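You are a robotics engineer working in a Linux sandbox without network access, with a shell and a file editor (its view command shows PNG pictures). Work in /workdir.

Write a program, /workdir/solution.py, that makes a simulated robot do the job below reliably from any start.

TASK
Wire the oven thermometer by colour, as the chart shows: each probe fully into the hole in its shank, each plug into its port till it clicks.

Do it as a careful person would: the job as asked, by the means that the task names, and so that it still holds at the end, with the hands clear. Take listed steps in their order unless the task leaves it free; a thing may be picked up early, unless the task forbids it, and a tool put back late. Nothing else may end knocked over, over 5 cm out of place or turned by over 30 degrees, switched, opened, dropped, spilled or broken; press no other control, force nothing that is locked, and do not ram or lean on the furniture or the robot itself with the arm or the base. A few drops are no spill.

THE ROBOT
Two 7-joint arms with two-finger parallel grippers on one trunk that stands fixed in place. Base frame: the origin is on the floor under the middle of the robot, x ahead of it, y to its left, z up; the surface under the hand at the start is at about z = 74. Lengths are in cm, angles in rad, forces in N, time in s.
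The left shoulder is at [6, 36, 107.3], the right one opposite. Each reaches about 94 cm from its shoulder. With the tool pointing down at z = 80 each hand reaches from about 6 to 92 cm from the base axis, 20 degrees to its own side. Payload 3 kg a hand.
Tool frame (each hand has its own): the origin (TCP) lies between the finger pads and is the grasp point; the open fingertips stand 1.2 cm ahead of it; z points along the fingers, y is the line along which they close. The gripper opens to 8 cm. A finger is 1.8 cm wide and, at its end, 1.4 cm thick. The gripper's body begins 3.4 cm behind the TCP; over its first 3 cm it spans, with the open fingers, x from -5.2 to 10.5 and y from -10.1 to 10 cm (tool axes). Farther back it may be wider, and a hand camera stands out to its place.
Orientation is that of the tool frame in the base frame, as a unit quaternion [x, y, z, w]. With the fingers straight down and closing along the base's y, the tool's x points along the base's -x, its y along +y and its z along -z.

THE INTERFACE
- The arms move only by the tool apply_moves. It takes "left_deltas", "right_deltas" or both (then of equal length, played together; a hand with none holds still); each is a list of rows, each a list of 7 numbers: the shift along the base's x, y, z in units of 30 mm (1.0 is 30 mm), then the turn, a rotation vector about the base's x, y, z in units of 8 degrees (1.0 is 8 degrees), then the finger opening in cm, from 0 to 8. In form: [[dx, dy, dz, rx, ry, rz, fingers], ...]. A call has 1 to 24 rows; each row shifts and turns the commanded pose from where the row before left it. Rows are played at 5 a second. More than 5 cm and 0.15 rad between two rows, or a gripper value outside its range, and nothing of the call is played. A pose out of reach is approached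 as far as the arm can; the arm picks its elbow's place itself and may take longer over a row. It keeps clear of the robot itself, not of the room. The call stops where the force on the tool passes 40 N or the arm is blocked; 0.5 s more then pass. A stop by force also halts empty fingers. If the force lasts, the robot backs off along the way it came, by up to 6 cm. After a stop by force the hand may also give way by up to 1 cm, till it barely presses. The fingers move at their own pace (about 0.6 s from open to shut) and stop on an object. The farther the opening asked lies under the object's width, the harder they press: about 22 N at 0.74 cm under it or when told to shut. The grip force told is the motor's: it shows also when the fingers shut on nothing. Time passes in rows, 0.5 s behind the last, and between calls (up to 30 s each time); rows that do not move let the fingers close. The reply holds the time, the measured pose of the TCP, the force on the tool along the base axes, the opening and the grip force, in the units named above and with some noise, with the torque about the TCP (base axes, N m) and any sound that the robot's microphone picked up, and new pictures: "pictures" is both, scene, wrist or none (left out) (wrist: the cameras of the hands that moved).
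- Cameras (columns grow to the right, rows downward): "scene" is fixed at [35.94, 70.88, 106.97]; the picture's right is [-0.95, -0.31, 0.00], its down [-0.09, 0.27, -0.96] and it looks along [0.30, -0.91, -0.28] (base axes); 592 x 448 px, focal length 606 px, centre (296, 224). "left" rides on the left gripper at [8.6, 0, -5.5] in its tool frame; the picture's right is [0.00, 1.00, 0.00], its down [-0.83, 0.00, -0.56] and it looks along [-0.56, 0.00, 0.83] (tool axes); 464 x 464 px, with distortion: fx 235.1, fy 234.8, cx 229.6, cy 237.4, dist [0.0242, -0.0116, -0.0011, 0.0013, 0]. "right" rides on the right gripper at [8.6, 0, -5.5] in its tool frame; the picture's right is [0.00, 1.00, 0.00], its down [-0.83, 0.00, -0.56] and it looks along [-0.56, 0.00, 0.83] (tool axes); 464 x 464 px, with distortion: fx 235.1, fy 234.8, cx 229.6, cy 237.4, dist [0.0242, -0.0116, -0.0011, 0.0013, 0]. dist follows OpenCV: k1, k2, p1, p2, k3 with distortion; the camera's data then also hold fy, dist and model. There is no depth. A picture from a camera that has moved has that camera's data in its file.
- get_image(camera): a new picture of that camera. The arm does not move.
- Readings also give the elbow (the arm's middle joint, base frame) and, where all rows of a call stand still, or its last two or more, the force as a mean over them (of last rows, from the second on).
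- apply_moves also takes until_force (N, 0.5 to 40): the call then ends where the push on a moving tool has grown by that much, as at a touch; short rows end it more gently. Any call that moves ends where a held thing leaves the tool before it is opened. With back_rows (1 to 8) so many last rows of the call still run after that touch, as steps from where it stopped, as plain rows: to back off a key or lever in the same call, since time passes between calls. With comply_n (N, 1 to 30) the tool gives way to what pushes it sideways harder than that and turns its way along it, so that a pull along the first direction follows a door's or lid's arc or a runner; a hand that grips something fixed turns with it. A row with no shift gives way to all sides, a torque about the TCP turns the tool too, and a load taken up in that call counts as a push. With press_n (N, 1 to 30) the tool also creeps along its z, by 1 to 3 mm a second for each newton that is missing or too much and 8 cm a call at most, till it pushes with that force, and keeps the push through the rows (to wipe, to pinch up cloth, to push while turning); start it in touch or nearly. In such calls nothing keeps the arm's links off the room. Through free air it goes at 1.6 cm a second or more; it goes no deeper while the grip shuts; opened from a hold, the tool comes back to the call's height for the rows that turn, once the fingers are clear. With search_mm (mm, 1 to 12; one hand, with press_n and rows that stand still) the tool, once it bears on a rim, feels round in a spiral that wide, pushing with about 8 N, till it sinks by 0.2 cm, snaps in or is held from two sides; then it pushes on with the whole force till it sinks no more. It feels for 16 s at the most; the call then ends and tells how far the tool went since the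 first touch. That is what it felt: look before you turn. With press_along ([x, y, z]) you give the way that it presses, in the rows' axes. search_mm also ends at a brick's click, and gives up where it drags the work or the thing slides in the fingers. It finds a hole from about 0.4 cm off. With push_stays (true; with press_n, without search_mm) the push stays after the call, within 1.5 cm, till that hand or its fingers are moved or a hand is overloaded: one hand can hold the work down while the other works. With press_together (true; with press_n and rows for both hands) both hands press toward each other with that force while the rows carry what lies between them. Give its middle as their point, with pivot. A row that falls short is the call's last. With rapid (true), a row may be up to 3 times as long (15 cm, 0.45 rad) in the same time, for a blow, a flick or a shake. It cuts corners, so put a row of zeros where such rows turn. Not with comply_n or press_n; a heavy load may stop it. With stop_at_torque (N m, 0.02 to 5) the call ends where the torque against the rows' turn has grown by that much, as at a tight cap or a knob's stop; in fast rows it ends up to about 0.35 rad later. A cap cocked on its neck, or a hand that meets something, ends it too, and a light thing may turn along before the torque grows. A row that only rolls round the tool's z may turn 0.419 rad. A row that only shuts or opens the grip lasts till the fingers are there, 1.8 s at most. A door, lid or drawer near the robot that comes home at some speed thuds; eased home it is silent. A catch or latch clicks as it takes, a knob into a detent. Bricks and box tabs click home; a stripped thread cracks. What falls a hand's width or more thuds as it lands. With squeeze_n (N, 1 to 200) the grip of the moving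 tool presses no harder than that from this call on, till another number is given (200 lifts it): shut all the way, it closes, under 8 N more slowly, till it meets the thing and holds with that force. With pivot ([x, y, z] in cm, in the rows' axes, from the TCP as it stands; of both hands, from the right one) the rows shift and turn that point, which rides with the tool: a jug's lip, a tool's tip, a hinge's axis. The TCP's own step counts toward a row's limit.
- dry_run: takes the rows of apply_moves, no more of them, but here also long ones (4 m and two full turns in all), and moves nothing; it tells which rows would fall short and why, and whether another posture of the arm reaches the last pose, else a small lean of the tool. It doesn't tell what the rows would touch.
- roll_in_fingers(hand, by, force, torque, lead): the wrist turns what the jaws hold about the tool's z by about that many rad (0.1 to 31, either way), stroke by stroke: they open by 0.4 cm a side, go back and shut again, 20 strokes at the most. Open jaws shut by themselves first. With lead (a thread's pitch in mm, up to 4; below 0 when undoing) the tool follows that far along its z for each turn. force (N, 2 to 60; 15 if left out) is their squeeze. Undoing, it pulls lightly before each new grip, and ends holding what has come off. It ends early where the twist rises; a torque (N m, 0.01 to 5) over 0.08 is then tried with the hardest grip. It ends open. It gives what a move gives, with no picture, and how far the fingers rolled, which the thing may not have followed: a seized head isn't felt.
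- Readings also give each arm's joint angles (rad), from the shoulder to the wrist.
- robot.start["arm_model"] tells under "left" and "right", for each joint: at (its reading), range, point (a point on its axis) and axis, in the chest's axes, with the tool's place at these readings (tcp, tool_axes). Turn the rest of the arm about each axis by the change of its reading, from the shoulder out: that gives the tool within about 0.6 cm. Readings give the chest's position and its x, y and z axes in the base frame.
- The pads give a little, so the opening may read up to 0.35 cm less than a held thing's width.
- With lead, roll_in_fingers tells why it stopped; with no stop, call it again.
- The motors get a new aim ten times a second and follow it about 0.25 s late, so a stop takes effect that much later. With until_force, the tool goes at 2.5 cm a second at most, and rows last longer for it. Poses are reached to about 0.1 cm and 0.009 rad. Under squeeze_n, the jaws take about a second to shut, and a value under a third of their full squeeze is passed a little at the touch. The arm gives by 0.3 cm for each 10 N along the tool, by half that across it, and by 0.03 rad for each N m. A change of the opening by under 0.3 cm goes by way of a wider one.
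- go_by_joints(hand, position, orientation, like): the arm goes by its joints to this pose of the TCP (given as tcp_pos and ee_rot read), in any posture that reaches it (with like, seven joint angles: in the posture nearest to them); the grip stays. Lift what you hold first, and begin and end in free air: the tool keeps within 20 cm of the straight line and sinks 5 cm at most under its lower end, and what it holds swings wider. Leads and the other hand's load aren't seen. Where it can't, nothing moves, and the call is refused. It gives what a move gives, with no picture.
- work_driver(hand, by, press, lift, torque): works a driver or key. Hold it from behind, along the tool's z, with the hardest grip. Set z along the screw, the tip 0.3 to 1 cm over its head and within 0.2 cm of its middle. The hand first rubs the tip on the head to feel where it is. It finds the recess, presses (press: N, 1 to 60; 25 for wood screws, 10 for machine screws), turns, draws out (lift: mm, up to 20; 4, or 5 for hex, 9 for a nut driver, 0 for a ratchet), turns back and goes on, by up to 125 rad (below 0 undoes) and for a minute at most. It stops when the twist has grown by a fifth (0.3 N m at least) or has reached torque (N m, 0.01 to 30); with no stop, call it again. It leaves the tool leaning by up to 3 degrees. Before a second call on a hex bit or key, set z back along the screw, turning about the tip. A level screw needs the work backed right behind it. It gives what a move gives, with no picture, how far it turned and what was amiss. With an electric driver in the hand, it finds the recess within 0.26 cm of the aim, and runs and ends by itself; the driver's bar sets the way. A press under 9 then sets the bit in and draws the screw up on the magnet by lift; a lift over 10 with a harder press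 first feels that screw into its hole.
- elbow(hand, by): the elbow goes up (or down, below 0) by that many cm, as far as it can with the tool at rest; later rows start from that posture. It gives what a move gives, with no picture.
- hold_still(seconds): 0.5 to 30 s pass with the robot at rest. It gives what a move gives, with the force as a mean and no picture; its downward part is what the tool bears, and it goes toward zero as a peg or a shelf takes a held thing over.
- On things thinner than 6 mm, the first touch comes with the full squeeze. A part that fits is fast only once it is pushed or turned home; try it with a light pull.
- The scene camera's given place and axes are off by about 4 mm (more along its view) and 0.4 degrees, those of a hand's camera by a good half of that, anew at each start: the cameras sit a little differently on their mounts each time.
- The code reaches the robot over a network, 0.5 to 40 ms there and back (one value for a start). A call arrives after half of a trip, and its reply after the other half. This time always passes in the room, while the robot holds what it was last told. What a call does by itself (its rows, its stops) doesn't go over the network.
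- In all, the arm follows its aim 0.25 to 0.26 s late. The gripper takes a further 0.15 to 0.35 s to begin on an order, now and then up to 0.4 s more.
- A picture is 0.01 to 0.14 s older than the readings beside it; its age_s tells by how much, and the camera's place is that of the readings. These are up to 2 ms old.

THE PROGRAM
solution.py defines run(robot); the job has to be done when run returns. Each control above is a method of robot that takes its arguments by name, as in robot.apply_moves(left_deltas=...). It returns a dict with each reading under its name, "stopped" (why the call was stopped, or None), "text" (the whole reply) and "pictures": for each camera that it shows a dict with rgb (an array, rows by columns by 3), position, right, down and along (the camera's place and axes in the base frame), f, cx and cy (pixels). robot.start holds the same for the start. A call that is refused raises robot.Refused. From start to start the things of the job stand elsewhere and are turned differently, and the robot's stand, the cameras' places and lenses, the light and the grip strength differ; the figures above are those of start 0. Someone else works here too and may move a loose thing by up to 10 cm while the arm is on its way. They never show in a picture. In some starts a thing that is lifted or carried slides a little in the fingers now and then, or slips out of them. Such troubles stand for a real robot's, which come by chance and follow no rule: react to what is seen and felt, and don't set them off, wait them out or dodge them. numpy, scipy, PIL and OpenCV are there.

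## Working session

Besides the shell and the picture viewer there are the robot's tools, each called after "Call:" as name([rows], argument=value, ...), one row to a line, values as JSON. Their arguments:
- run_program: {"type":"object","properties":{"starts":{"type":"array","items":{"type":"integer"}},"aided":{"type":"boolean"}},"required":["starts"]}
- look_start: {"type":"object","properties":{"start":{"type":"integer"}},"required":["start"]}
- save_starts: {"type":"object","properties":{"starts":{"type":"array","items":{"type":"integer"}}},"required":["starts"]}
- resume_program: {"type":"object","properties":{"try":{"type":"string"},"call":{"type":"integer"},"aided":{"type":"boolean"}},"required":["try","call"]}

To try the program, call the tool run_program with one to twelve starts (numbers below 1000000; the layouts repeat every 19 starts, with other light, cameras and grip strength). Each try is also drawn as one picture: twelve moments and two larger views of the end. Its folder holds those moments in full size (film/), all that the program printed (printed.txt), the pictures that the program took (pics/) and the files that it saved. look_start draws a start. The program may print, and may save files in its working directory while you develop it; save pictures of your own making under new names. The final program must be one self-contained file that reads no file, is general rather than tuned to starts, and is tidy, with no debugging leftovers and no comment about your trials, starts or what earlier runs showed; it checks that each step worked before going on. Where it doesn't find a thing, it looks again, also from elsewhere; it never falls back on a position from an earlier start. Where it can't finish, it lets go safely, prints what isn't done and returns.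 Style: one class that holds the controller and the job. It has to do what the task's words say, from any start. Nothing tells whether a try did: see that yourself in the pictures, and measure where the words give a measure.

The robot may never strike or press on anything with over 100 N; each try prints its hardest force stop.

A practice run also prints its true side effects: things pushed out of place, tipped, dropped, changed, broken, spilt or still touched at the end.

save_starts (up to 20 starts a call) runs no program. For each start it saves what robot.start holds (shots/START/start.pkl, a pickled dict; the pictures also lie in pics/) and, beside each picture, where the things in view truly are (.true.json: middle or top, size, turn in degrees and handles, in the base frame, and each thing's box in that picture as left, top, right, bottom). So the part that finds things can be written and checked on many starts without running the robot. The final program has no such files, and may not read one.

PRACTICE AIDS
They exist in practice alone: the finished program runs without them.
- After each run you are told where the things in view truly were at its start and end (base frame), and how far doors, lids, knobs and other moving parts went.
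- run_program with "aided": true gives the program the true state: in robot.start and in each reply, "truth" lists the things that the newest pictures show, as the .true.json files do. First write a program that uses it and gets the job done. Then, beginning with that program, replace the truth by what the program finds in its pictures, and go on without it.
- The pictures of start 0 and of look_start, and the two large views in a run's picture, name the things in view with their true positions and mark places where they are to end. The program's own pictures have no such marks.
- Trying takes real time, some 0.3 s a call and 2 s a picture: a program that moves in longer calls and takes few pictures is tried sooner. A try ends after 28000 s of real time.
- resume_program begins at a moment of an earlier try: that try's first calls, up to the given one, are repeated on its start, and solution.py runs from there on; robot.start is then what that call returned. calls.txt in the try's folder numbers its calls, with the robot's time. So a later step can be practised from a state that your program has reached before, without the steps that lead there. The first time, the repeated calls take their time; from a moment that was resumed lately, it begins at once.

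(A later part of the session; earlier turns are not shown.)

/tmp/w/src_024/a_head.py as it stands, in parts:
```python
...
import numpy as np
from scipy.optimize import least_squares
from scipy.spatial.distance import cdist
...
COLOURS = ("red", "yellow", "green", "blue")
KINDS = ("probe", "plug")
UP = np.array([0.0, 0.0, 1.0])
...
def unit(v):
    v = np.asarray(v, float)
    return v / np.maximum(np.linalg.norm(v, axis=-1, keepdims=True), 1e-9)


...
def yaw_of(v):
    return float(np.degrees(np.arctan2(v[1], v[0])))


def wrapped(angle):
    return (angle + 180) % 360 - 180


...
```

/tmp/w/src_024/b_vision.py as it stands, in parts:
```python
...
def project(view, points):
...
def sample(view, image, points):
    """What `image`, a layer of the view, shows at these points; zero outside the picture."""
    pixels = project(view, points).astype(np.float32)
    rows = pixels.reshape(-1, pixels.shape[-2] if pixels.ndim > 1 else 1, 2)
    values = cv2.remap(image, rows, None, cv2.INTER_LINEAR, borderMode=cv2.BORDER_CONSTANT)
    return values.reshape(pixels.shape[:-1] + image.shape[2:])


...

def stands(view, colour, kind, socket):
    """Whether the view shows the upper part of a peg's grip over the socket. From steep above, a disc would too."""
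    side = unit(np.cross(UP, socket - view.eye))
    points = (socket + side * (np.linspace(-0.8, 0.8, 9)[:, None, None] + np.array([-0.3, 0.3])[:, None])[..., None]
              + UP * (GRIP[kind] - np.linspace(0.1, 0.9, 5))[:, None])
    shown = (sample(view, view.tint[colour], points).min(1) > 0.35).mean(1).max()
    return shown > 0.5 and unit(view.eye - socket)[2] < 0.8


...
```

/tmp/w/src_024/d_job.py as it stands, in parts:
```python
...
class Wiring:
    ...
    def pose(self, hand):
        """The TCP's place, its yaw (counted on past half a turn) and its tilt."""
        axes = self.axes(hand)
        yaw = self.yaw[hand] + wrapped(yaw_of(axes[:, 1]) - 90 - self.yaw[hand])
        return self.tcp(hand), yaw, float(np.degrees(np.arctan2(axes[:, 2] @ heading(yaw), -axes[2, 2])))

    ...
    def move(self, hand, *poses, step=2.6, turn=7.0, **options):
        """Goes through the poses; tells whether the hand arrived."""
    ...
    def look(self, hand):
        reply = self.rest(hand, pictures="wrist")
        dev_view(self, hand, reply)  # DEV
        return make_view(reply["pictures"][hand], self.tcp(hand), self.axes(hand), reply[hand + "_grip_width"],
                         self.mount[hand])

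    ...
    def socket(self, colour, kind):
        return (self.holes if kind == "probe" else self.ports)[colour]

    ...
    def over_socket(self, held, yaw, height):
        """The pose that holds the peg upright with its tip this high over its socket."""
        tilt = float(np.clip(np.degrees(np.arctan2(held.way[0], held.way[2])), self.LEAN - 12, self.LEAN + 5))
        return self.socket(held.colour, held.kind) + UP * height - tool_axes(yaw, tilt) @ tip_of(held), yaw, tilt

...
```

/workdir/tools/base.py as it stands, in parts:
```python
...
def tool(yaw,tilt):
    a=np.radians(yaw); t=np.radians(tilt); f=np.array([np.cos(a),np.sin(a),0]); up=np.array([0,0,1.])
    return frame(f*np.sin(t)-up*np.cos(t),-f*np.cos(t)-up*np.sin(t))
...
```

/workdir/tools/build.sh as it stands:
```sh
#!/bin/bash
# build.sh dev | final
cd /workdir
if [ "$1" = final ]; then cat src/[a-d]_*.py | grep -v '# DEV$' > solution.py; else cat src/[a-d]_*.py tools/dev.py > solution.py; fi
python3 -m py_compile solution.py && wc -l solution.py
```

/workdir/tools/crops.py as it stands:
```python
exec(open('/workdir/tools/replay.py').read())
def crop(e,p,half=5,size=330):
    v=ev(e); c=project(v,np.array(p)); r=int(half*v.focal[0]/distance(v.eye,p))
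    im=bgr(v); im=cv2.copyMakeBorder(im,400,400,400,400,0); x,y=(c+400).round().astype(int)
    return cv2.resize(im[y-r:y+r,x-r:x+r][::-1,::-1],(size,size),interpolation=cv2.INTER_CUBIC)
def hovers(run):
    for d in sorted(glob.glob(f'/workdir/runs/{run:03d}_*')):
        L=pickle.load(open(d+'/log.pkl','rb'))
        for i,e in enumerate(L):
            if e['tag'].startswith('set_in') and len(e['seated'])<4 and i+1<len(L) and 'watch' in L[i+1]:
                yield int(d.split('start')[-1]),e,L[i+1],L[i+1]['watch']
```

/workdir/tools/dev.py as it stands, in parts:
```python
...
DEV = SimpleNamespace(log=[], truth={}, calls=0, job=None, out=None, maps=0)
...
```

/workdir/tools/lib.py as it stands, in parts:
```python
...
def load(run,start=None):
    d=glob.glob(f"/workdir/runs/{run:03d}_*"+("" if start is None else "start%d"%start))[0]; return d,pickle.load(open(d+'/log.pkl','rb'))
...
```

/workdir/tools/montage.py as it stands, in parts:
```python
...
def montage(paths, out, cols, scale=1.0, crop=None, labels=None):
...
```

View /workdir/view/a.png

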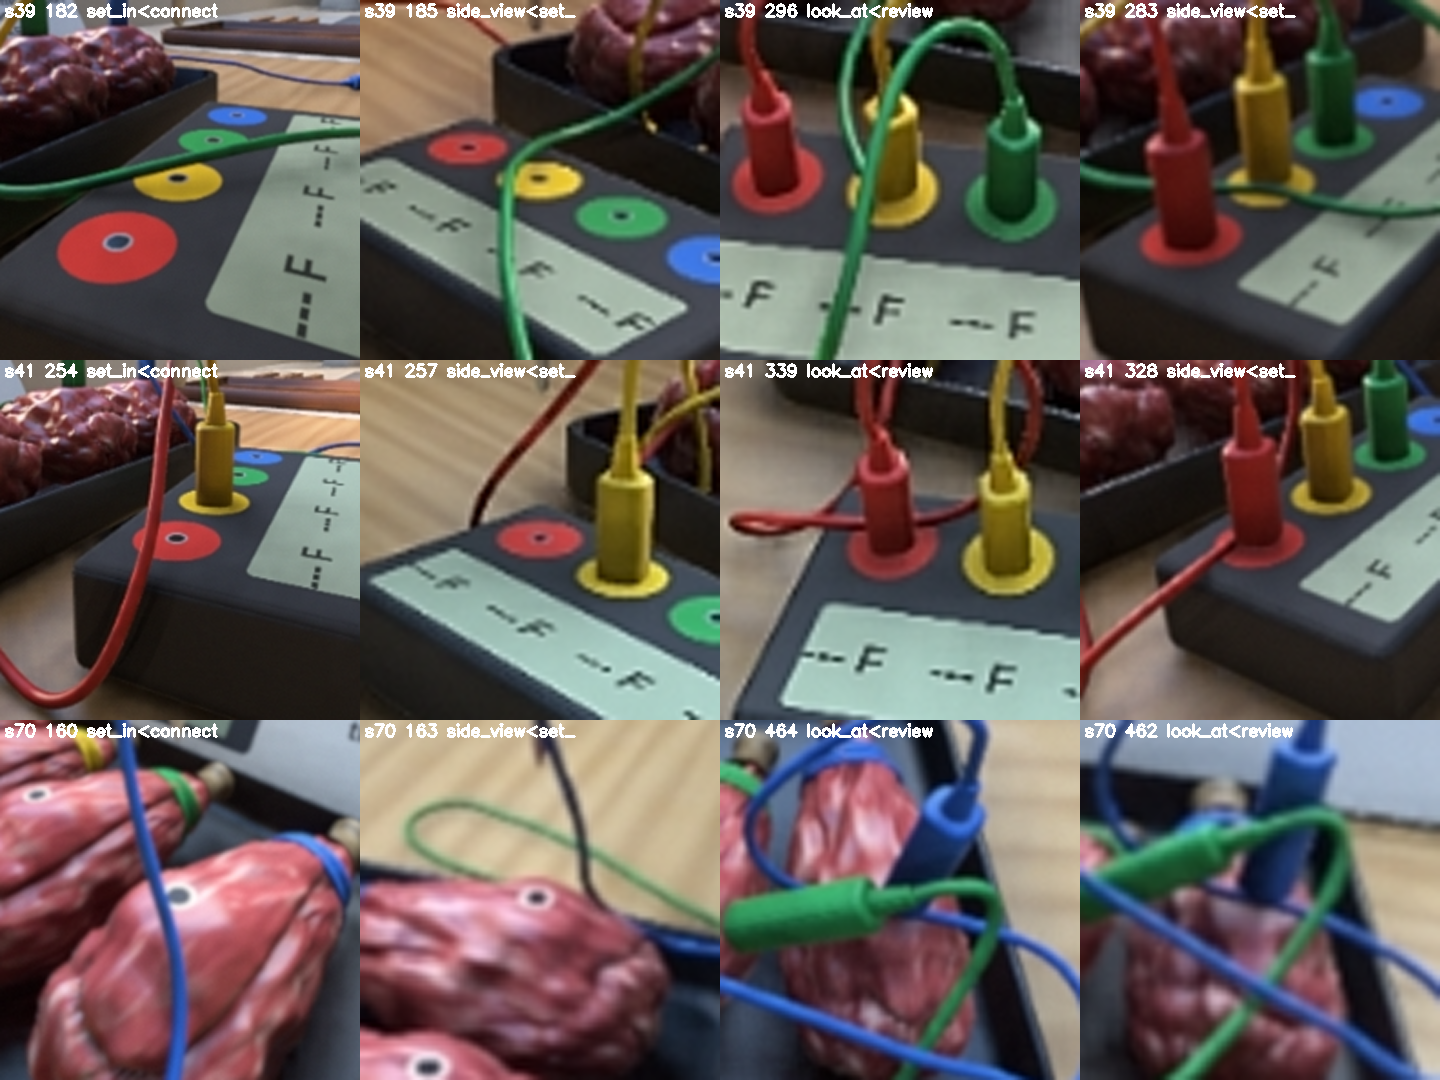

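```bash
cd /workdir && cat > tools/pairs.py <<'E'
exec(open('/workdir/tools/crops.py').read())
def pairs(run):
    """every hover pair: start, key, own entry, side entry, socket, last (True if the peg went in right after)"""
    for d in sorted(glob.glob(f'/workdir/runs/{run:03d}_*')):
        L=pickle.load(open(d+'/log.pkl','rb')); out=[]
        final={}
        for e in L:
            for t in e['truth'] or []:
                if 'centre' in t: final[t['name']]=t
        for i,e in enumerate(L):
            if e['tag'].startswith('set_in') and i+1<len(L) and 'watch' in L[i+1]:
                w=L[i+1]['watch']; key=(w.colour,w.kind)
                out.append(SimpleNamespace(run=run,start=int(d.split('start')[-1]),key=key,own=e,side=L[i+1],socket=(e['holes'] if w.kind=='probe' else e['ports'])[w.colour],peg=w,last=True,
                     z=final.get(' '.join(key),{}).get('centre',[0,0,0])[2]))
        for a,b in zip(out,out[1:]):
            if a.key==b.key: a.last=False
        for p in out:
            for e in (p.own,p.side): e['truth']=None
        yield from out
E
cat > /tmp/t2.py <<'E'
exec(open('/workdir/tools/pairs.py').read())
P=[p for r in (10,11,17,24) for p in pairs(r)]
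pickle.dump(P,open('/tmp/w/pairs.pkl','wb'))
print(len(P))
for p in P:
    if p.last and p.z>(80.78 if p.key[1]=='probe' else 78.48): print(p.run,p.start,p.key,p.own['call'],p.z)
E
mkdir -p /tmp/w; python3 /tmp/t2.py; ls -la /tmp/w/pairs.pkl; nproc
```

```text
395
10 11 ('yellow', 'probe') 223 80.9
10 14 ('blue', 'probe') 287 80.9
10 3 ('red', 'probe') 107 80.9
10 9 ('red', 'probe') 121 80.9
11 2 ('yellow', 'probe') 79 80.9
17 20 ('yellow', 'probe') 86 80.9
17 32 ('red', 'probe') 66 80.9
24 39 ('yellow', 'plug') 182 78.6
24 41 ('red', 'plug') 254 78.6
24 70 ('blue', 'probe') 173 80.9
-rw-r--r-- 1 agent agent 512296038 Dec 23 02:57 /tmp/w/pairs.pkl
2
```

```bash
cd /workdir && cat > /tmp/t3.py <<'E'
exec(open('/workdir/tools/pairs.py').read())
P=pickle.load(open('/tmp/w/pairs.pkl','rb'))
ims=[];lab=[]
for p in P:
    if p.last and p.z>(80.78 if p.key[1]=='probe' else 78.48):
        for e in (p.own,p.side):
            ims.append(crop(e,p.socket+UP*1.5,5,290)); lab.append(f"{p.run} s{p.start} {p.key[0]} {p.key[1]}")
montage(ims,'/workdir/view/a.png',6,1.0,None,labels=lab)
E
python3 /tmp/t3.py
```

```text
(no output)
```

View /workdir/view/a.png

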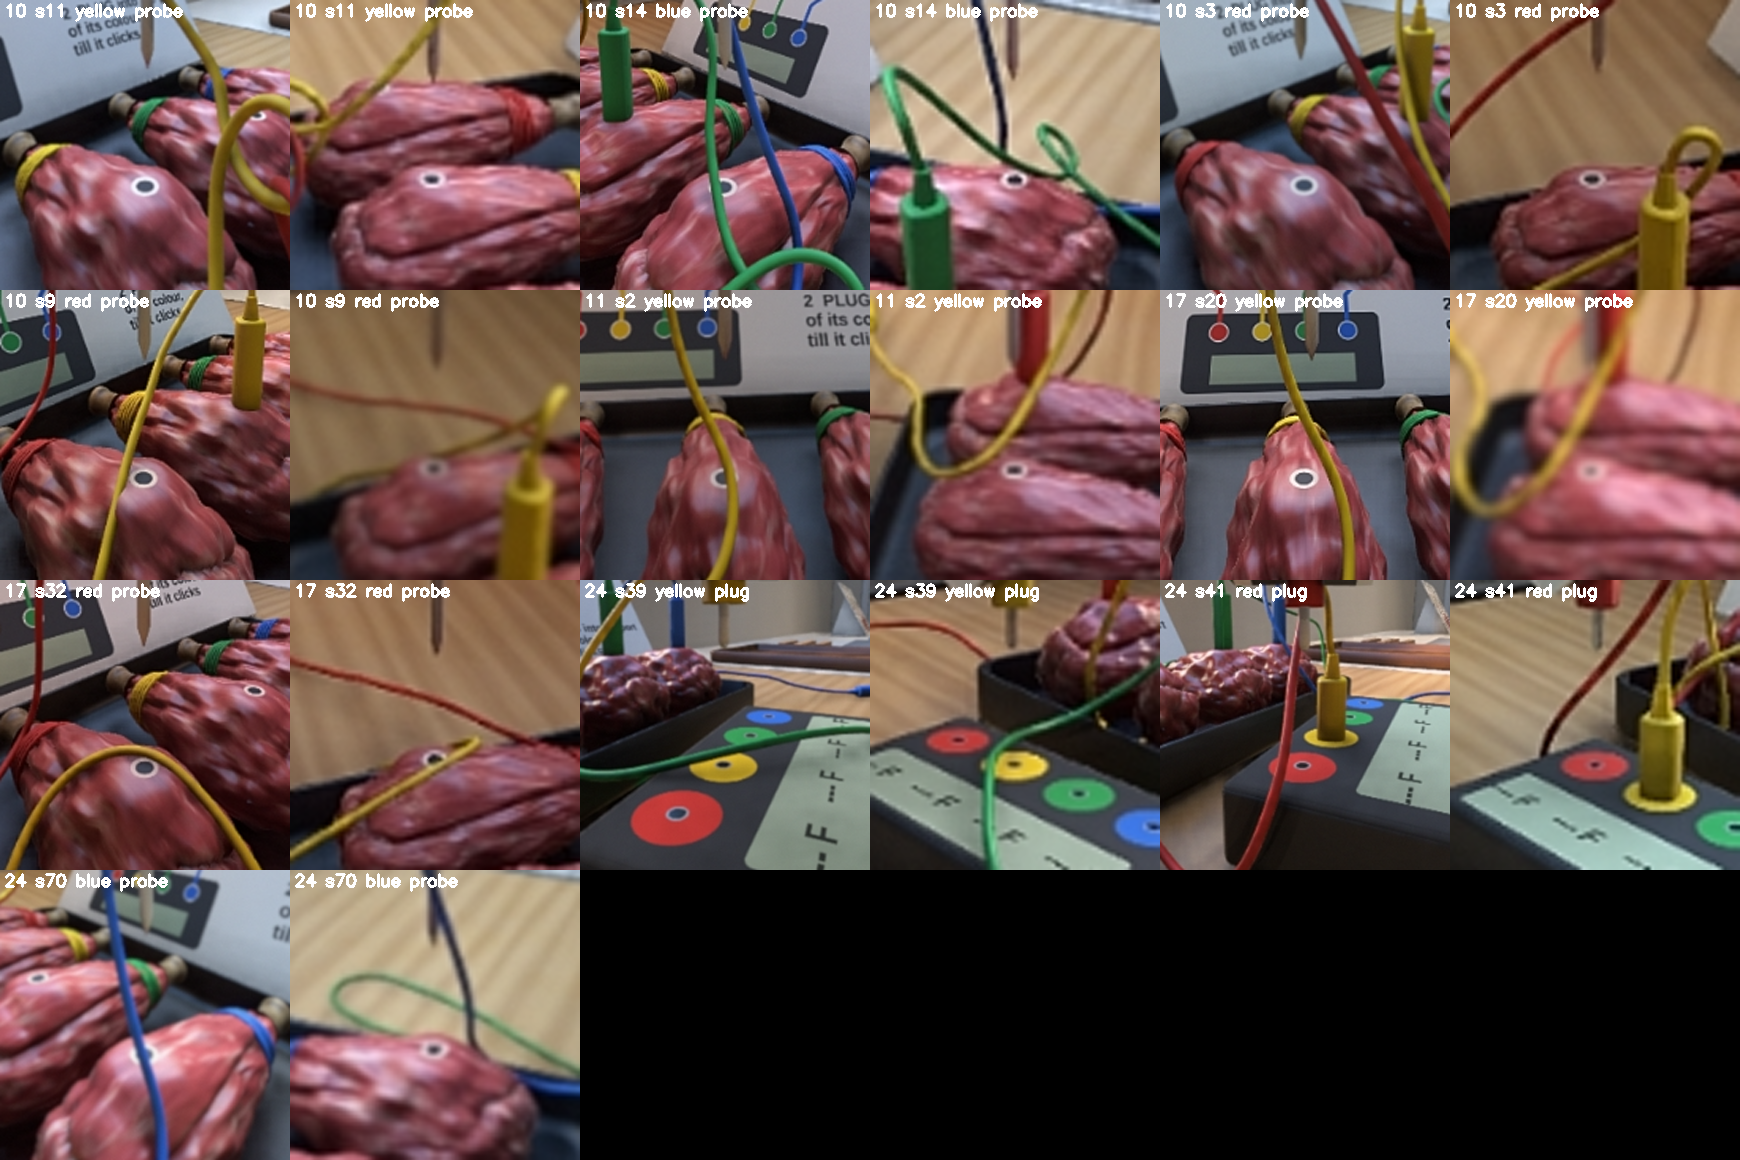

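```bash
cd /workdir && cat > /tmp/t4.py <<'E'
exec(open('/workdir/tools/pairs.py').read())
P=pickle.load(open('/tmp/w/pairs.pkl','rb'))
def raw_tints(view):
    red, green, blue = np.moveaxis(np.log(cv2.GaussianBlur(view.rgb, (0, 0), 0.6) + 8), -1, 0)
    a, b = red - green, green - blue
    return {"red": (a - 0.7 * np.abs(b) - 0.15) / 0.85, "yellow": np.minimum(b - 1.5 * a, a + b - 0.3) / 0.7,
             "green": np.minimum(-a, b - 0.5 * a) / 0.8, "blue": (np.minimum(-a, -b) + 0.15) / 0.75}
def lines(view,colour,point,reach=3.0):
    ray=unit(point-view.eye); right=unit(np.cross(ray,UP)); up=np.cross(right,ray)
    ang=np.radians(np.arange(-90,90,6.0)); offs=np.arange(-reach,reach+.01,0.1)
    normal=np.outer(np.cos(ang),right)+np.outer(np.sin(ang),up); along=np.cross(normal,ray)
    pts=point+normal[:,None,None]*offs[:,None,None]+along[:,None,None]*np.linspace(-1.5,1.5,16)[:,None]
    t=raw_tints(view)[colour]
    if colour!='red': t=np.maximum(t,0.15 if colour=='blue' else 0)
    c=sample(view,t,pts); f=np.maximum(*[sample(view,t,pts+s*0.42*normal[:,None,None]) for s in(-1,1)])
    sc=np.clip((c-f)/0.25,0,1).mean(-1)*(np.median(c,-1)>0.45)
    return ang,offs,sc
rows=[]
for p in P:
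    v=ev(p.own); r=[]
    for h in (0,2,4):
        ang,offs,sc=lines(v,p.key[0],p.socket+UP*h,4.0)
        ok=sc>0.6
        if ok.any():
            # nearest local max
            prof=sc.max(0); cand=[i for i in range(len(offs)) if prof[i]>0.6 and prof[i]>=prof[max(0,i-2):i+3].max()]
            i=min(cand,key=lambda i:abs(offs[i])); r.append((offs[i],prof[i],np.degrees(ang[sc[:,i].argmax()])))
        else: r.append((9,sc.max(),0))
    hand=p.own['cam']; yaw=yaw_of(v.tool[:,1])-90
    rows.append((p.run,p.start,p.key,p.own['call'],p.last,p.z,hand,wrapped(yaw),r))
pickle.dump(rows,open('/tmp/w/rows.pkl','wb'))
for kind in KINDS:
  for c in COLOURS:
    R=[r for r in rows if r[2]==(c,kind) and r[0]>=17 and r[4]]
    print(c,kind,'yaw',np.round(np.percentile([r[7] for r in R],[0,50,100])))
    for k in (0,2): print('   h',2*k,' '.join('%.1f%s'%(r[8][k][0],'*' if r[5]>(80.78 if kind=='probe' else 78.48) else '') for r in sorted(R,key=lambda r:r[8][k][0])))
E
time python3 /tmp/t4.py; grep -h " met " runs/024_start{34,35,36}/dev.txt | head -30
```

```text
red probe yaw [-45. -45. -45.]
   h 0 -2.4 -2.3 -2.3 -2.3 -2.2 -2.2 -1.8 -1.2 -1.2 -1.1 1.0 1.0 1.1 1.1 1.1 1.1 1.3 2.0 2.1 2.3 2.5 2.5* 2.6 2.6
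   h 4 -4.0 -3.8 -3.4 -3.2* -3.2 -3.1 -2.9 -2.7 -2.7 -2.7 -2.1 -1.4 -1.2 -0.8 -0.1 0.6 1.0 1.3 1.3 1.4 3.2 9.0 9.0 9.0
yellow probe yaw [-10.   7.  23.]
   h 0 -3.8 -3.5 -3.0 -2.0 -2.0 -1.1 -1.0 0.8* 9.0 9.0 9.0 9.0 9.0 9.0 9.0 9.0 9.0 9.0 9.0 9.0 9.0 9.0 9.0 9.0
   h 4 -2.7 -2.7 -2.2 -2.0 -2.0 -1.5 -1.4 -1.3 -1.0 -0.6* 9.0 9.0 9.0 9.0 9.0 9.0 9.0 9.0 9.0 9.0 9.0 9.0 9.0 9.0
green probe yaw [-0.  5.  8.]
   h 0 2.1 2.5 9.0 9.0 9.0 9.0 9.0 9.0 9.0 9.0 9.0 9.0 9.0 9.0 9.0 9.0 9.0 9.0 9.0 9.0 9.0 9.0 9.0 9.0
   h 4 1.0 1.0 4.0 9.0 9.0 9.0 9.0 9.0 9.0 9.0 9.0 9.0 9.0 9.0 9.0 9.0 9.0 9.0 9.0 9.0 9.0 9.0 9.0 9.0
blue probe yaw [45. 45. 45.]
   h 0 -3.7 -3.2 -1.3 -1.2 0.0* 0.2 0.8 1.2 1.4 2.8 3.2 3.4 3.7 3.7 3.9 3.9 9.0 9.0 9.0 9.0 9.0 9.0 9.0 9.0
   h 4 -3.4 -3.1 -3.1 -2.7 -1.9 -1.2 -0.8 -0.8* -0.3 -0.1 0.1 1.0 1.2 2.4 2.4 2.6 2.7 3.5 9.0 9.0 9.0 9.0 9.0 9.0
red plug yaw [-62. -62. -62.]
   h 0 -3.0 -2.7 -2.7 -2.7 -2.6 -2.5 -2.4 -2.4 -2.4 -2.4 -2.3 -2.3 -2.0 -0.7* 0.0 0.0 9.0 9.0 9.0 9.0 9.0 9.0 9.0 9.0
   h 4 -3.8 -3.7 -3.1 -2.0 -1.5 -1.2 -0.2* 9.0 9.0 9.0 9.0 9.0 9.0 9.0 9.0 9.0 9.0 9.0 9.0 9.0 9.0 9.0 9.0 9.0
yellow plug yaw [-62. -62. -62.]
   h 0 -4.0 0.2 0.2 0.2 0.2 9.0 9.0 9.0 9.0 9.0 9.0 9.0 9.0 9.0 9.0 9.0 9.0 9.0 9.0 9.0 9.0 9.0* 9.0 9.0
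   h 4 -3.5* -3.0 -1.9 4.0 9.0 9.0 9.0 9.0 9.0 9.0 9.0 9.0 9.0 9.0 9.0 9.0 9.0 9.0 9.0 9.0 9.0 9.0 9.0 9.0
green plug yaw [61. 62. 63.]
   h 0 -3.9 -3.4 -1.9 -1.8 9.0 9.0 9.0 9.0 9.0 9.0 9.0 9.0 9.0 9.0 9.0 9.0 9.0 9.0 9.0 9.0 9.0 9.0 9.0 9.0
   h 4 1.9 1.9 9.0 9.0 9.0 9.0 9.0 9.0 9.0 9.0 9.0 9.0 9.0 9.0 9.0 9.0 9.0 9.0 9.0 9.0 9.0 9.0 9.0 9.0
blue plug yaw [62. 62. 62.]
   h 0 0.0 0.7 2.1 3.9 9.0 9.0 9.0 9.0 9.0 9.0 9.0 9.0 9.0 9.0 9.0 9.0 9.0 9.0 9.0 9.0 9.0 9.0 9.0 9.0
   h 4 1.7 1.9 3.6 3.8 9.0 9.0 9.0 9.0 9.0 9.0 9.0 9.0 9.0 9.0 9.0 9.0 9.0 9.0 9.0 9.0 9.0 9.0 9.0 9.0
[52 98s] met [ 0.02 -0.05] 1.41 [-1.2  0.7  1.8]
[93 176s] met [-0.05  0.02] 1.32 [0.3 0.4 0.1]
[126 234s] met [0.06 0.05] 0.08 [-0.5 -0.3  0.7]
[139 251s] met [-0.02 -0.04] 0.17 [-0.2  0.1  0.4]
[150 267s] met [0.02 0.  ] 0.10 [-0.5  0.1  0.6]
[162 284s] met [-0.07 -0.08] 1.42 [-1.5 -0.2  1.5]
[189 333s] met [-0.03 -0.05] 1.32 [-0.4  0.1  0.4]
[218 384s] met [-0.    0.03] 0.47 [ 0.4 -0.3 -0.4]
[246 427s] met [0.   0.03] 0.34 [ 0.1 -0.6 -0.8]
[275 485s] met [-0.04  0.03] 0.21 [-0.4  0.8  0.8]
[301 528s] met [-0.01 -0.03] 0.48 [0.9 1.6 0. ]
[64 123s] met [ 0.01 -0.03] 1.28 [ 0.6  0.6 -0.1]
[93 175s] met [-0.08  0.04] 1.34 [0.  0.7 1.1]
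[126 234s] met [-0.01 -0.05] 1.29 [ 0.1 -1.   1.3]
[165 304s] met [0.03 0.01] 1.34 [-0.3 -0.4  0.7]
[193 352s] met [-0.    0.02] 0.26 [-0.2 -0.1 -0.1]
[217 394s] met [ 0.02 -0.02] 0.34 [ 0.4  0.8 -0.5]
[279 507s] met [-0.03  0.04] 0.52 [ 0.2  0.7 -1. ]
[417 750s] met [0.01 0.  ] 0.17 [ 0.  -1.3  0.3]
[64 116s] met [-0. -0.] 0.03 [ 0.3 -0.4  0.8]
[76 134s] met [-0.04 -0.08] 1.29 [ 1.7  0.8 -0.1]
[143 259s] met [-0.01  0.09] 1.24 [-1.  -0.9  1.6]
[198 350s] met [-0.01 -0.09] 1.39 [ 0.7 -0.4  1.2]
[225 398s] met [ 0.04 -0.14] 1.34 [-1.3 -1.   1.5]
[268 473s] met [ 0.05 -0.09] 0.09 [ 0.2 -0.4  0.3]
[294 516s] met [0.02 0.03] 0.42 [-1.   0.5 -0.5]
[334 586s] met [ 0.02 -0.07] 0.48 [ 0.1  0.6 -1.5]
[360 627s] met [-0.06 -0.05] 0.15 [-0.2 -0.9 -0.1]
real	0m9.625s
user	0m9.490s
sys	0m0.296s
```

```bash
cd /workdir && cat > /tmp/t5.py <<'E'
exec(open('/workdir/tools/pairs.py').read())
P=pickle.load(open('/tmp/w/pairs.pkl','rb'))
ims=[];lab=[]
for c in ('red','blue'):
  for p in P:
    if p.last and p.run>=17 and p.key==(c,'probe'):
        ims.append(crop(p.own,p.socket+UP*1.5,5,200)); lab.append(f"{p.start}")
montage(ims,'/workdir/view/a.png',8,1.0,None,labels=lab)
E
python3 /tmp/t5.py
```

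```text
(no output)
```

View /workdir/view/a.png

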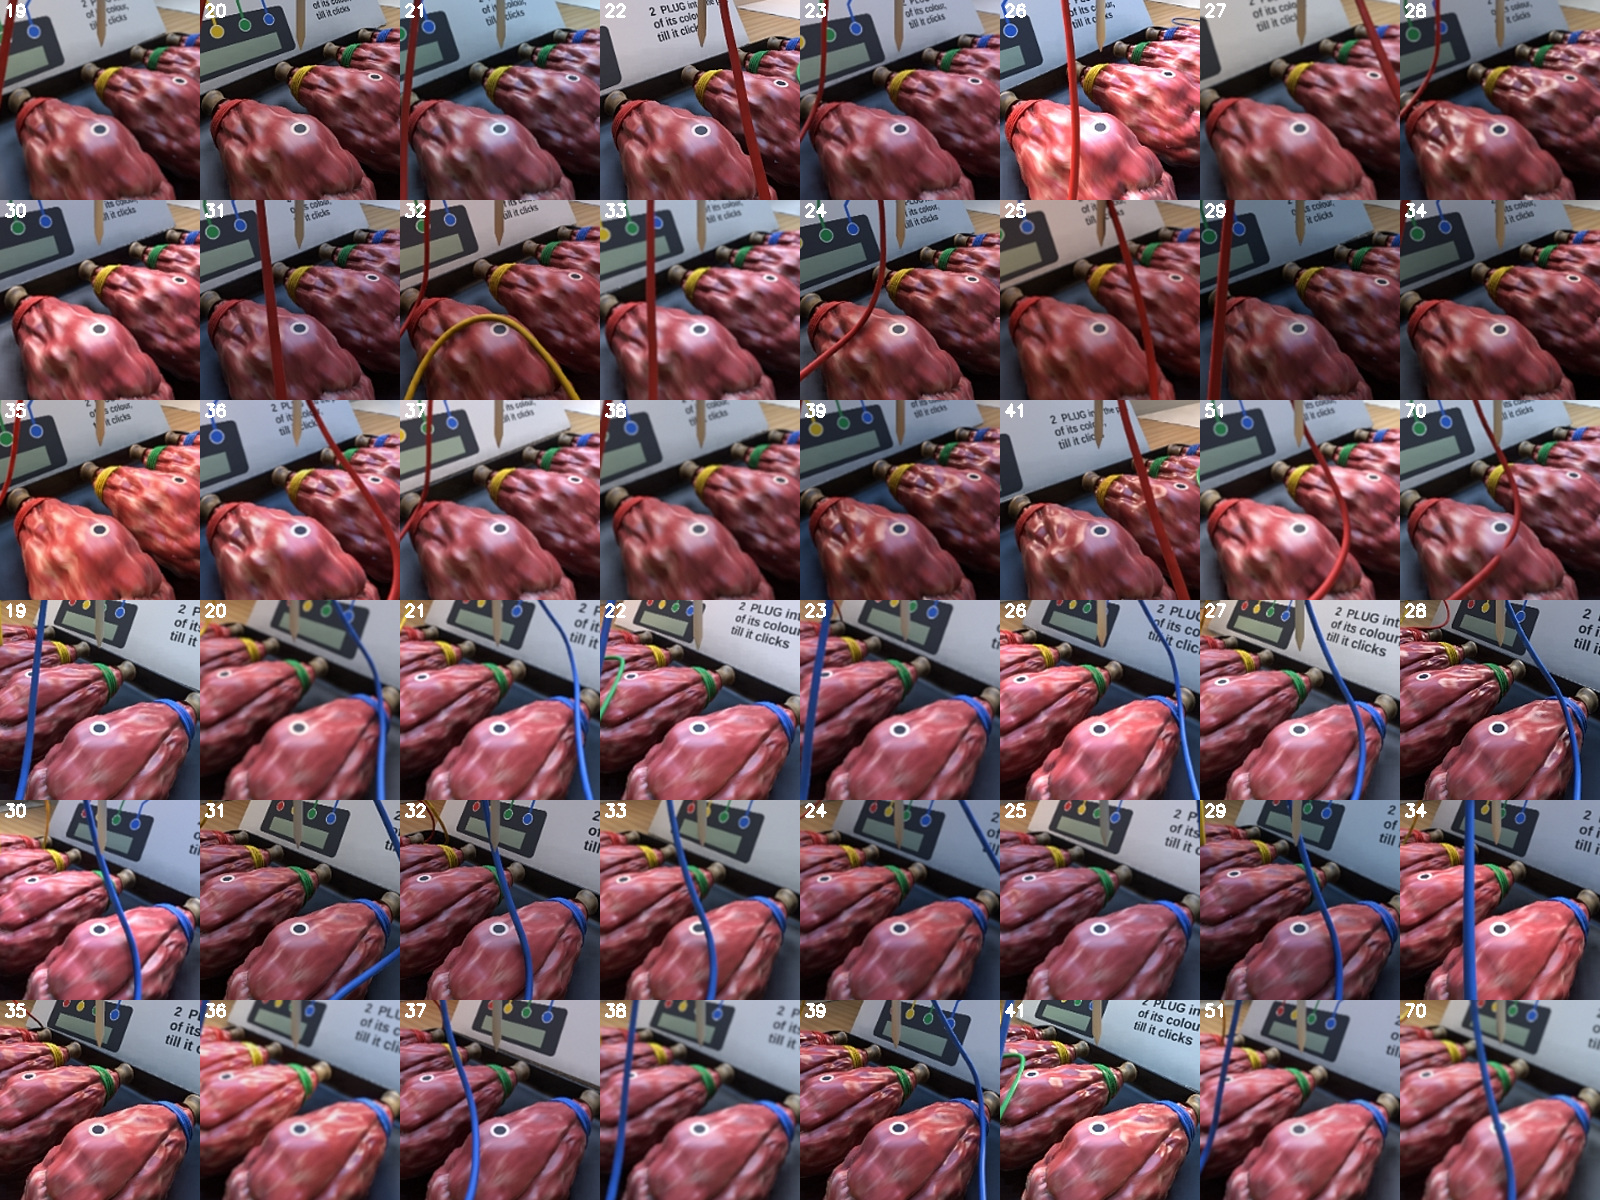

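```bash
cd /workdir && cat > /tmp/t6.py <<'E'
exec(open('/workdir/tools/pairs.py').read())
P=pickle.load(open('/tmp/w/pairs.pkl','rb'))
def raw_tints(view):
    red, green, blue = np.moveaxis(np.log(cv2.GaussianBlur(view.rgb, (0, 0), 0.6) + 8), -1, 0)
    a, b = red - green, green - blue
    return {"red": (a - 0.7 * np.abs(b) - 0.15) / 0.85, "yellow": np.minimum(b - 1.5 * a, a + b - 0.3) / 0.7,
             "green": np.minimum(-a, b - 0.5 * a) / 0.8, "blue": (np.minimum(-a, -b) + 0.15) / 0.75}
def trace(view,colour,socket,raw=False):
    ray=unit(socket-view.eye); left=unit(np.cross(UP,ray)); up=np.cross(ray,left)
    rises,offsets=np.arange(-1,4.6,0.25),np.arange(-4,4.01,0.1)
    points=socket+rises[:,None,None]*up+offsets[:,None]*left
    t=np.maximum(raw_tints(view)[colour],0) if raw else view.tint[colour]
    tint=sample(view,t,points)
    ridge=np.clip((tint-np.maximum(np.roll(tint,5,1),np.roll(tint,-5,1)))/0.3,0,1)*(tint>0.4)
    ridge[:,:5]=ridge[:,-5:]=0
    k=np.ones((1,5),np.uint8)
    down,upw=ridge.copy(),ridge.copy()
    for i in range(1,len(rises)):
        down[i]+=cv2.dilate(down[i-1:i],k)[0]; upw[-1-i]+=cv2.dilate(upw[len(rises)-i][None],k)[0]
    through=(down+upw-ridge)/len(rises)
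    return points,offsets[through.argmax(1)],through.max(),rises
if __name__=='x':
  ims=[];lab=[]
  for c in ('red','blue'):
    for p in P:
      if p.last and p.run>=17 and p.key==(c,'probe'):
        v=ev(p.own); pts,path,sc,rises=trace(v,c,p.socket,True)
        e=dict(p.own); e['pic']=dict(e['pic']); im=e['pic']['rgb'].copy(); e['pic']['rgb']=im
        for row,u in zip(pts,path):
            x,y=project(v,row[int(round((u+4)*10))]).round().astype(int); im[y,x]=(255,255,255) if sc>0.6 else (0,255,0)
        ims.append(crop(e,p.socket+UP*1.5,5,200)); lab.append(f"{p.start} {sc:.2f} {path[4]:.1f}")
  montage(ims,'/workdir/view/a.png',8,1.0,None,labels=lab)
  for kind in KINDS:
    for c in COLOURS:
      R=[]
      for p in P:
        if p.key==(c,kind) and p.run>=17 and p.last:
            pts,path,sc,rises=trace(ev(p.own),c,p.socket,True); R.append((sc,path[4],p.start))
      print(c,kind,' '.join('%.2f/%.1f'%r[:2] for r in sorted(R)[::-1] if r[0]>0.3))
E
time python3 /tmp/t6.py
```

```text
red probe 1.00/1.1 1.00/1.1 1.00/-2.5 0.99/-2.9 0.98/-2.3 0.97/2.1 0.96/-2.3 0.96/2.0 0.94/-0.8 0.80/-2.6 0.78/2.5 0.58/-1.1 0.57/-1.8 0.56/-2.2 0.56/-2.2 0.54/-2.2 0.54/-1.8 0.53/-2.2 0.53/-2.1 0.52/-2.1 0.52/-2.1 0.51/-3.3 0.51/-1.5 0.39/-2.2
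yellow probe 1.00/2.8 1.00/1.7 1.00/1.0 1.00/0.8 1.00/-1.1 0.83/3.5 0.78/2.0 0.48/1.6 0.39/1.4
green probe 1.00/-2.3 1.00/-2.9
blue probe 1.00/3.2 1.00/1.3 1.00/1.1 1.00/-0.1 1.00/-0.3 1.00/-1.3 1.00/-2.9 1.00/-1.5 0.92/-3.4 0.83/-1.0 0.39/-4.0 0.32/-4.0
red plug 0.97/2.2 0.97/1.9 0.96/0.7 0.64/1.9 0.39/-0.7 0.39/2.6 0.36/0.7 0.34/0.7 0.33/1.6 0.33/0.7 0.31/0.7 0.31/0.6 0.30/0.6
yellow plug 0.57/2.3 0.52/3.1
green plug 0.31/0.6 0.30/3.3
blue plug 1.00/-2.2 0.92/-0.7 0.79/0.6
real	0m2.554s
user	0m2.241s
sys	0m0.447s
```

View /workdir/view/a.png

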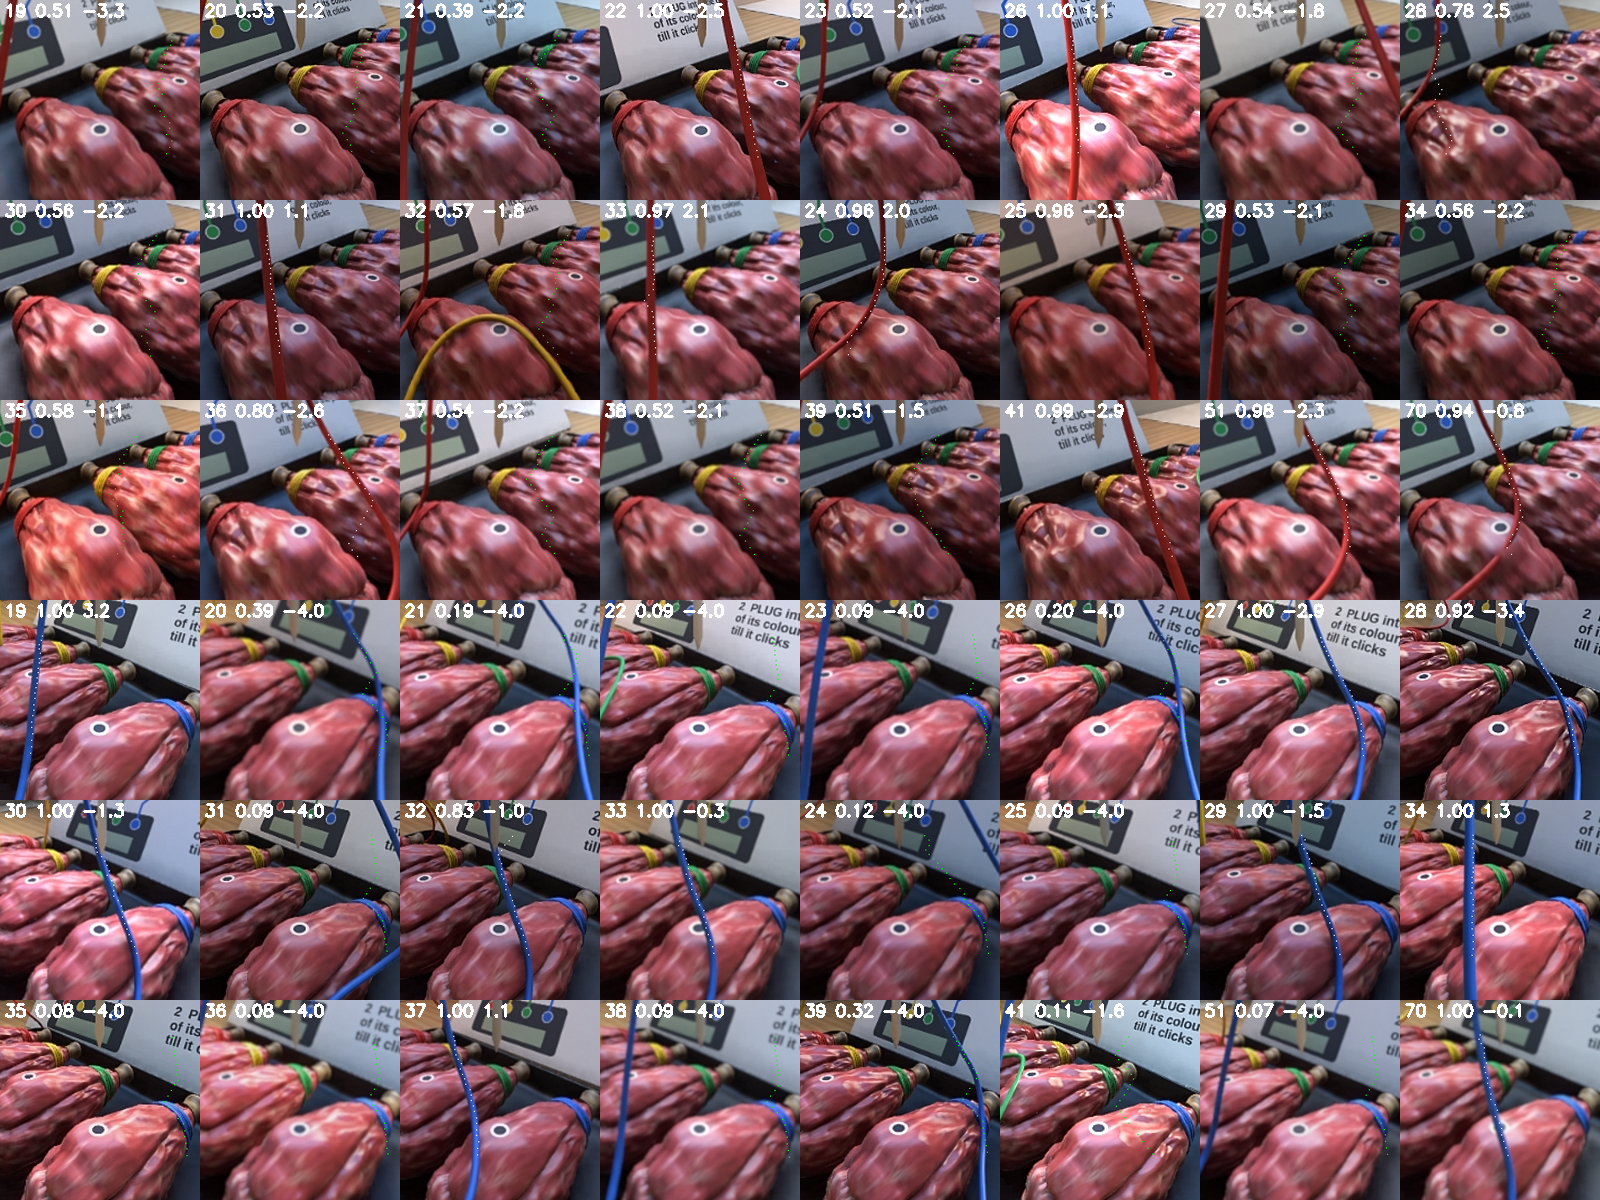

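```bash
cd /workdir && python3 - <<'E'
import re
p='src/b_vision.py'; s=open(p).read()
s=s.replace('''def stands(view''','''def cord_aside(view, colour, socket):
    """How far to the left of the socket the held peg's cord runs down the holding hand's picture, or None."""
    ray = unit(socket - view.eye)
    left = unit(np.cross(UP, ray))
    rises, offsets = np.arange(-1, 4.6, 0.25), np.arange(-4, 4.05, 0.1)
    tint = sample(view, view.tint[colour], socket + rises[:, None, None] * np.cross(ray, left) + offsets[:, None] * left)
    flanks = np.maximum(tint[:, :-10], tint[:, 10:])
    ridge = np.tanh(np.maximum(tint[:, 5:-5] - flanks, 0) / 0.15) * (tint[:, 5:-5] > 0.4)
    through = -ridge
    for order in (1, -1):
        total = np.zeros(ridge.shape[1])
        for row, best in zip(ridge[::order], through[::order]):
            total = row + maximum_filter1d(total, 5)
            best += total
    path = offsets[5:-5][through.argmax(1)]
    dev("trace", through.max() / len(rises), path[[0, 4, 8, 12, 16, 20]])  # DEV
    return min(path[(rises > -0.3) & (rises < 1.1)], key=abs) if through.max() > 0.68 * len(rises) else None


def stands(view''')
open(p,'w').write(s)
p='src/a_head.py'; s=open(p).read()
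s=s.replace('from scipy.optimize','from scipy.ndimage import maximum_filter1d\nfrom scipy.optimize')
open(p,'w').write(s)
E
cat > /tmp/t7.py <<'E'
exec(open('/workdir/tools/pairs.py').read())
P=pickle.load(open('/tmp/w/pairs.pkl','rb'))
def dev(*a): global LAST; LAST=a
for kind in KINDS:
    for c in COLOURS:
      R=[]
      for p in P:
        if p.key==(c,kind) and p.run>=17 and p.last:
            r=cord_aside(ev(p.own),c,p.socket); R.append((LAST[1],LAST[2][1],p.start))
      print(c,kind,' '.join('%.2f/%.1f(%d)'%r for r in sorted(R)[::-1] if r[0]>0.45))
E
python3 /tmp/t7.py; sed -n 150,162p runs/024_start70/calls.txt | cut -c1-150
```

```text
red probe 1.00/1.4(31) 1.00/1.3(26) 1.00/-2.3(22) 0.98/-2.7(41) 0.97/-2.2(51) 0.96/2.3(33) 0.96/2.1(24) 0.95/-0.8(70) 0.91/-2.2(25) 0.82/-2.8(36) 0.78/2.6(28) 0.64/-1.1(35) 0.64/-2.6(34) 0.62/-2.9(32) 0.60/-1.5(30) 0.59/-2.1(23) 0.58/-1.6(29) 0.57/-1.5(38) 0.57/-1.8(27) 0.57/-3.3(19) 0.56/-2.2(37) 0.56/-2.6(20) 0.56/-1.6(39)
yellow probe 1.00/1.7(39) 1.00/2.9(27) 1.00/-1.0(20) 1.00/0.9(21) 1.00/1.1(31) 0.83/3.5(34) 0.78/2.0(30) 0.48/1.6(51)
green probe 1.00/-2.8(21) 1.00/-2.2(34)
blue probe 1.00/3.2(19) 1.00/1.3(34) 1.00/1.2(37) 1.00/0.0(70) 1.00/-0.3(33) 1.00/-1.3(30) 1.00/-2.9(27) 1.00/-1.5(29) 0.95/-3.3(28) 0.83/-0.9(32)
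red plug 0.99/2.3(31) 0.98/1.9(22) 0.91/0.8(41) 0.63/1.9(51)
yellow plug 0.56/2.3(51) 0.48/3.1(20)
green plug 
blue plug 1.00/-2.1(23) 0.89/-0.7(41) 0.81/0.6(22)
150 272.2 s apply_moves
151 272.5 s dry_run
152 274.2 s apply_moves
153 276.1 s apply_moves
154 277.4 s apply_moves
155 278.1 s apply_moves
156 280.7 s apply_moves
157 280.7 s dry_run
158 285.8 s apply_moves
159 287.3 s apply_moves
160 288.0 s apply_moves
161 288.1 s dry_run
162 291.8 s apply_moves
```

```bash
cd /workdir && cat > /tmp/code1.txt <<'E'
hand = HAND; yaw0 = job.pose(hand)[1]; S = job.socket(held.colour, held.kind)
for turn in TURNS:
    yaw = yaw0 + turn
    job.move(hand, job.over_socket(held, yaw, 4), step=2.2)
    dev('hover', turn, cord_aside(job.look(hand), held.colour, S))
    job.move(hand, job.over_socket(held, yaw, 0.5), step=.5, until_force=4)
    dev('aim', turn, cord_aside(job.look(hand), held.colour, S))
    job.move(hand, job.over_socket(held, yaw, 4))
E
python3 tools/resume.py 24 70 160 "$(sed 's/HAND;/"right";/; s/TURNS/(0, -18, -36, 0, 18, 36)/' /tmp/code1.txt)"
```

```text
1582 solution.py
```

Call:
resume_program(try="024_start70", call=160, aided=true)

```text
start 70: the program ran to its end; ended at 321 s after 30 calls; force stops 0; side effects: blue probe is still touched; picture: runs/025_start70/film.png
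truly, at the start (base frame, cm): red probe lead middle [81.5, 22.8, 74.2]; red plug middle [71.0, 33.1, 74.6], turned 52.0 degrees; red probe middle [69.7, 29.0, 74.6], turned 51.0 degrees; yellow probe lead middle [70.3, 14.9, 76.0]; yellow plug middle [57.2, 20.1, 74.6], turned 73.0 degrees; yellow probe middle [57.6, 15.8, 74.6], turned 73.0 degrees; green probe lead middle [76.5, -17.3, 74.2]; green plug middle [63.8, -9.9, 74.6], turned 70.0 degrees; green probe middle [63.9, -14.2, 74.6], turned 70.0 degrees; blue probe lead middle [63.9, -33.7, 74.2]; blue plug middle [52.9, -23.9, 74.6], turned 55.0 degrees; blue probe middle [52.0, -28.1, 74.6], turned 55.0 degrees; oven thermometer middle [64.5, 3.2, 75.6], turned -88.0 degrees; red-tied lamb shank middle [79.3, 11.3, 77.2], turned 0.0 degrees; yellow-tied lamb shank middle [79.3, 4.5, 77.2], turned 0.0 degrees; blue-tied lamb shank middle [79.3, -9.1, 77.2], turned 0.0 degrees
truly, at the end (base frame, cm): red probe lead middle [77.3, 16.9, 79.6]; red plug middle [72.9, 35.0, 74.6], turned -155.0 degrees; red probe middle [76.2, 11.3, 80.6], turned 45.0 degrees; yellow probe lead middle [74.3, 11.4, 80.8]; yellow plug middle [57.5, 21.1, 74.6], turned -116.0 degrees; yellow probe middle [76.1, 4.4, 80.6], turned 112.0 degrees; green probe lead middle [76.5, -17.3, 74.2]; green plug middle [63.8, -9.9, 74.6], turned 70.0 degrees; green probe middle [63.9, -14.2, 74.6], turned 70.0 degrees; blue probe lead middle [69.7, -12.9, 80.9]; blue plug middle [51.8, -22.4, 74.6], turned -63.0 degrees; blue probe middle [76.2, -9.2, 88.2], turned 172.0 degrees; blue-tied lamb shank middle [79.3, -9.1, 77.2], turned 0.0 degrees; green-tied lamb shank middle [79.3, -2.3, 77.2], turned 0.0 degrees; roasting tin middle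 [79.0, 1.0, 75.4], turned -90.0 degrees; yellow-tied lamb shank middle [79.2, 4.5, 77.2], turned 0.0 degrees
```

```bash
cd /workdir && cat runs/025_start70/dev.txt; cat > /tmp/t8.py <<'E'
import sys; A=sys.argv[1:]
exec(open('/workdir/tools/crops.py').read())
d,L=load(int(A[0])); ims=[crop(e,(e['holes'] if A[2]=='probe' else e['ports'])[A[1]]+UP*1.5,6,240) for e in L]
montage(ims,'/workdir/view/a.png',6,1.0,None,labels=[str(e['call']) for e in L])
E
python3 /tmp/t8.py 25 blue probe;  python3 tools/resume.py 24 41 254 "$(sed 's/HAND;/"left";/; s/TURNS/(0, 16, 32, 0, -16, -32)/' /tmp/code1.txt)"
```

```text
[2 290s] trace 1.00 [0.1 0.4 0.8 1.1 1.3 1.5]
[2 290s] hover 0 0.30
[4 292s] trace 1.00 [-0.7 -0.1  0.3  0.8  1.3  1.5]
[4 292s] aim 0 0.00
[7 295s] trace 0.95 [-1.1 -0.8 -0.5 -0.2  0.1  0.3]
[7 295s] hover -18 -0.50
[9 298s] trace 0.65 [-1.8 -1.4 -0.9 -0.5 -0.4  0.4]
[9 298s] aim -18 None
[12 301s] trace 0.99 [-2.1 -1.9 -1.6 -1.4 -0.9 -0.7]
[12 301s] hover -36 -1.60
[14 303s] trace 0.73 [-2.2 -1.8 -1.3 -0.8 -0.5 -0.6]
[14 303s] aim -36 -1.30
[17 307s] trace 1.00 [-1.  -0.9 -0.8 -0.7 -0.6 -0.6]
[17 307s] hover 0 -0.80
[19 310s] trace 0.81 [-1.4 -1.  -0.6 -0.3  0.1  0.6]
[19 310s] aim 0 -0.60
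[22 312s] trace 0.99 [-0.6 -0.5 -0.5 -0.5 -0.5 -0.6]
[22 312s] hover 18 -0.50
[24 315s] trace 0.74 [-1.  -0.7 -0.4 -0.4 -0.2  0.5]
[24 315s] aim 18 -0.40
[27 318s] trace 1.00 [-0.1 -0.1 -0.3 -0.4 -0.6 -0.6]
[27 318s] hover 36 -0.10
[29 320s] trace 0.60 [-0.6 -0.6 -0.5 -0.3 -1.1 -0.4]
[29 320s] aim 36 None
[30 321s] end cpu 0.80
1582 solution.py
```

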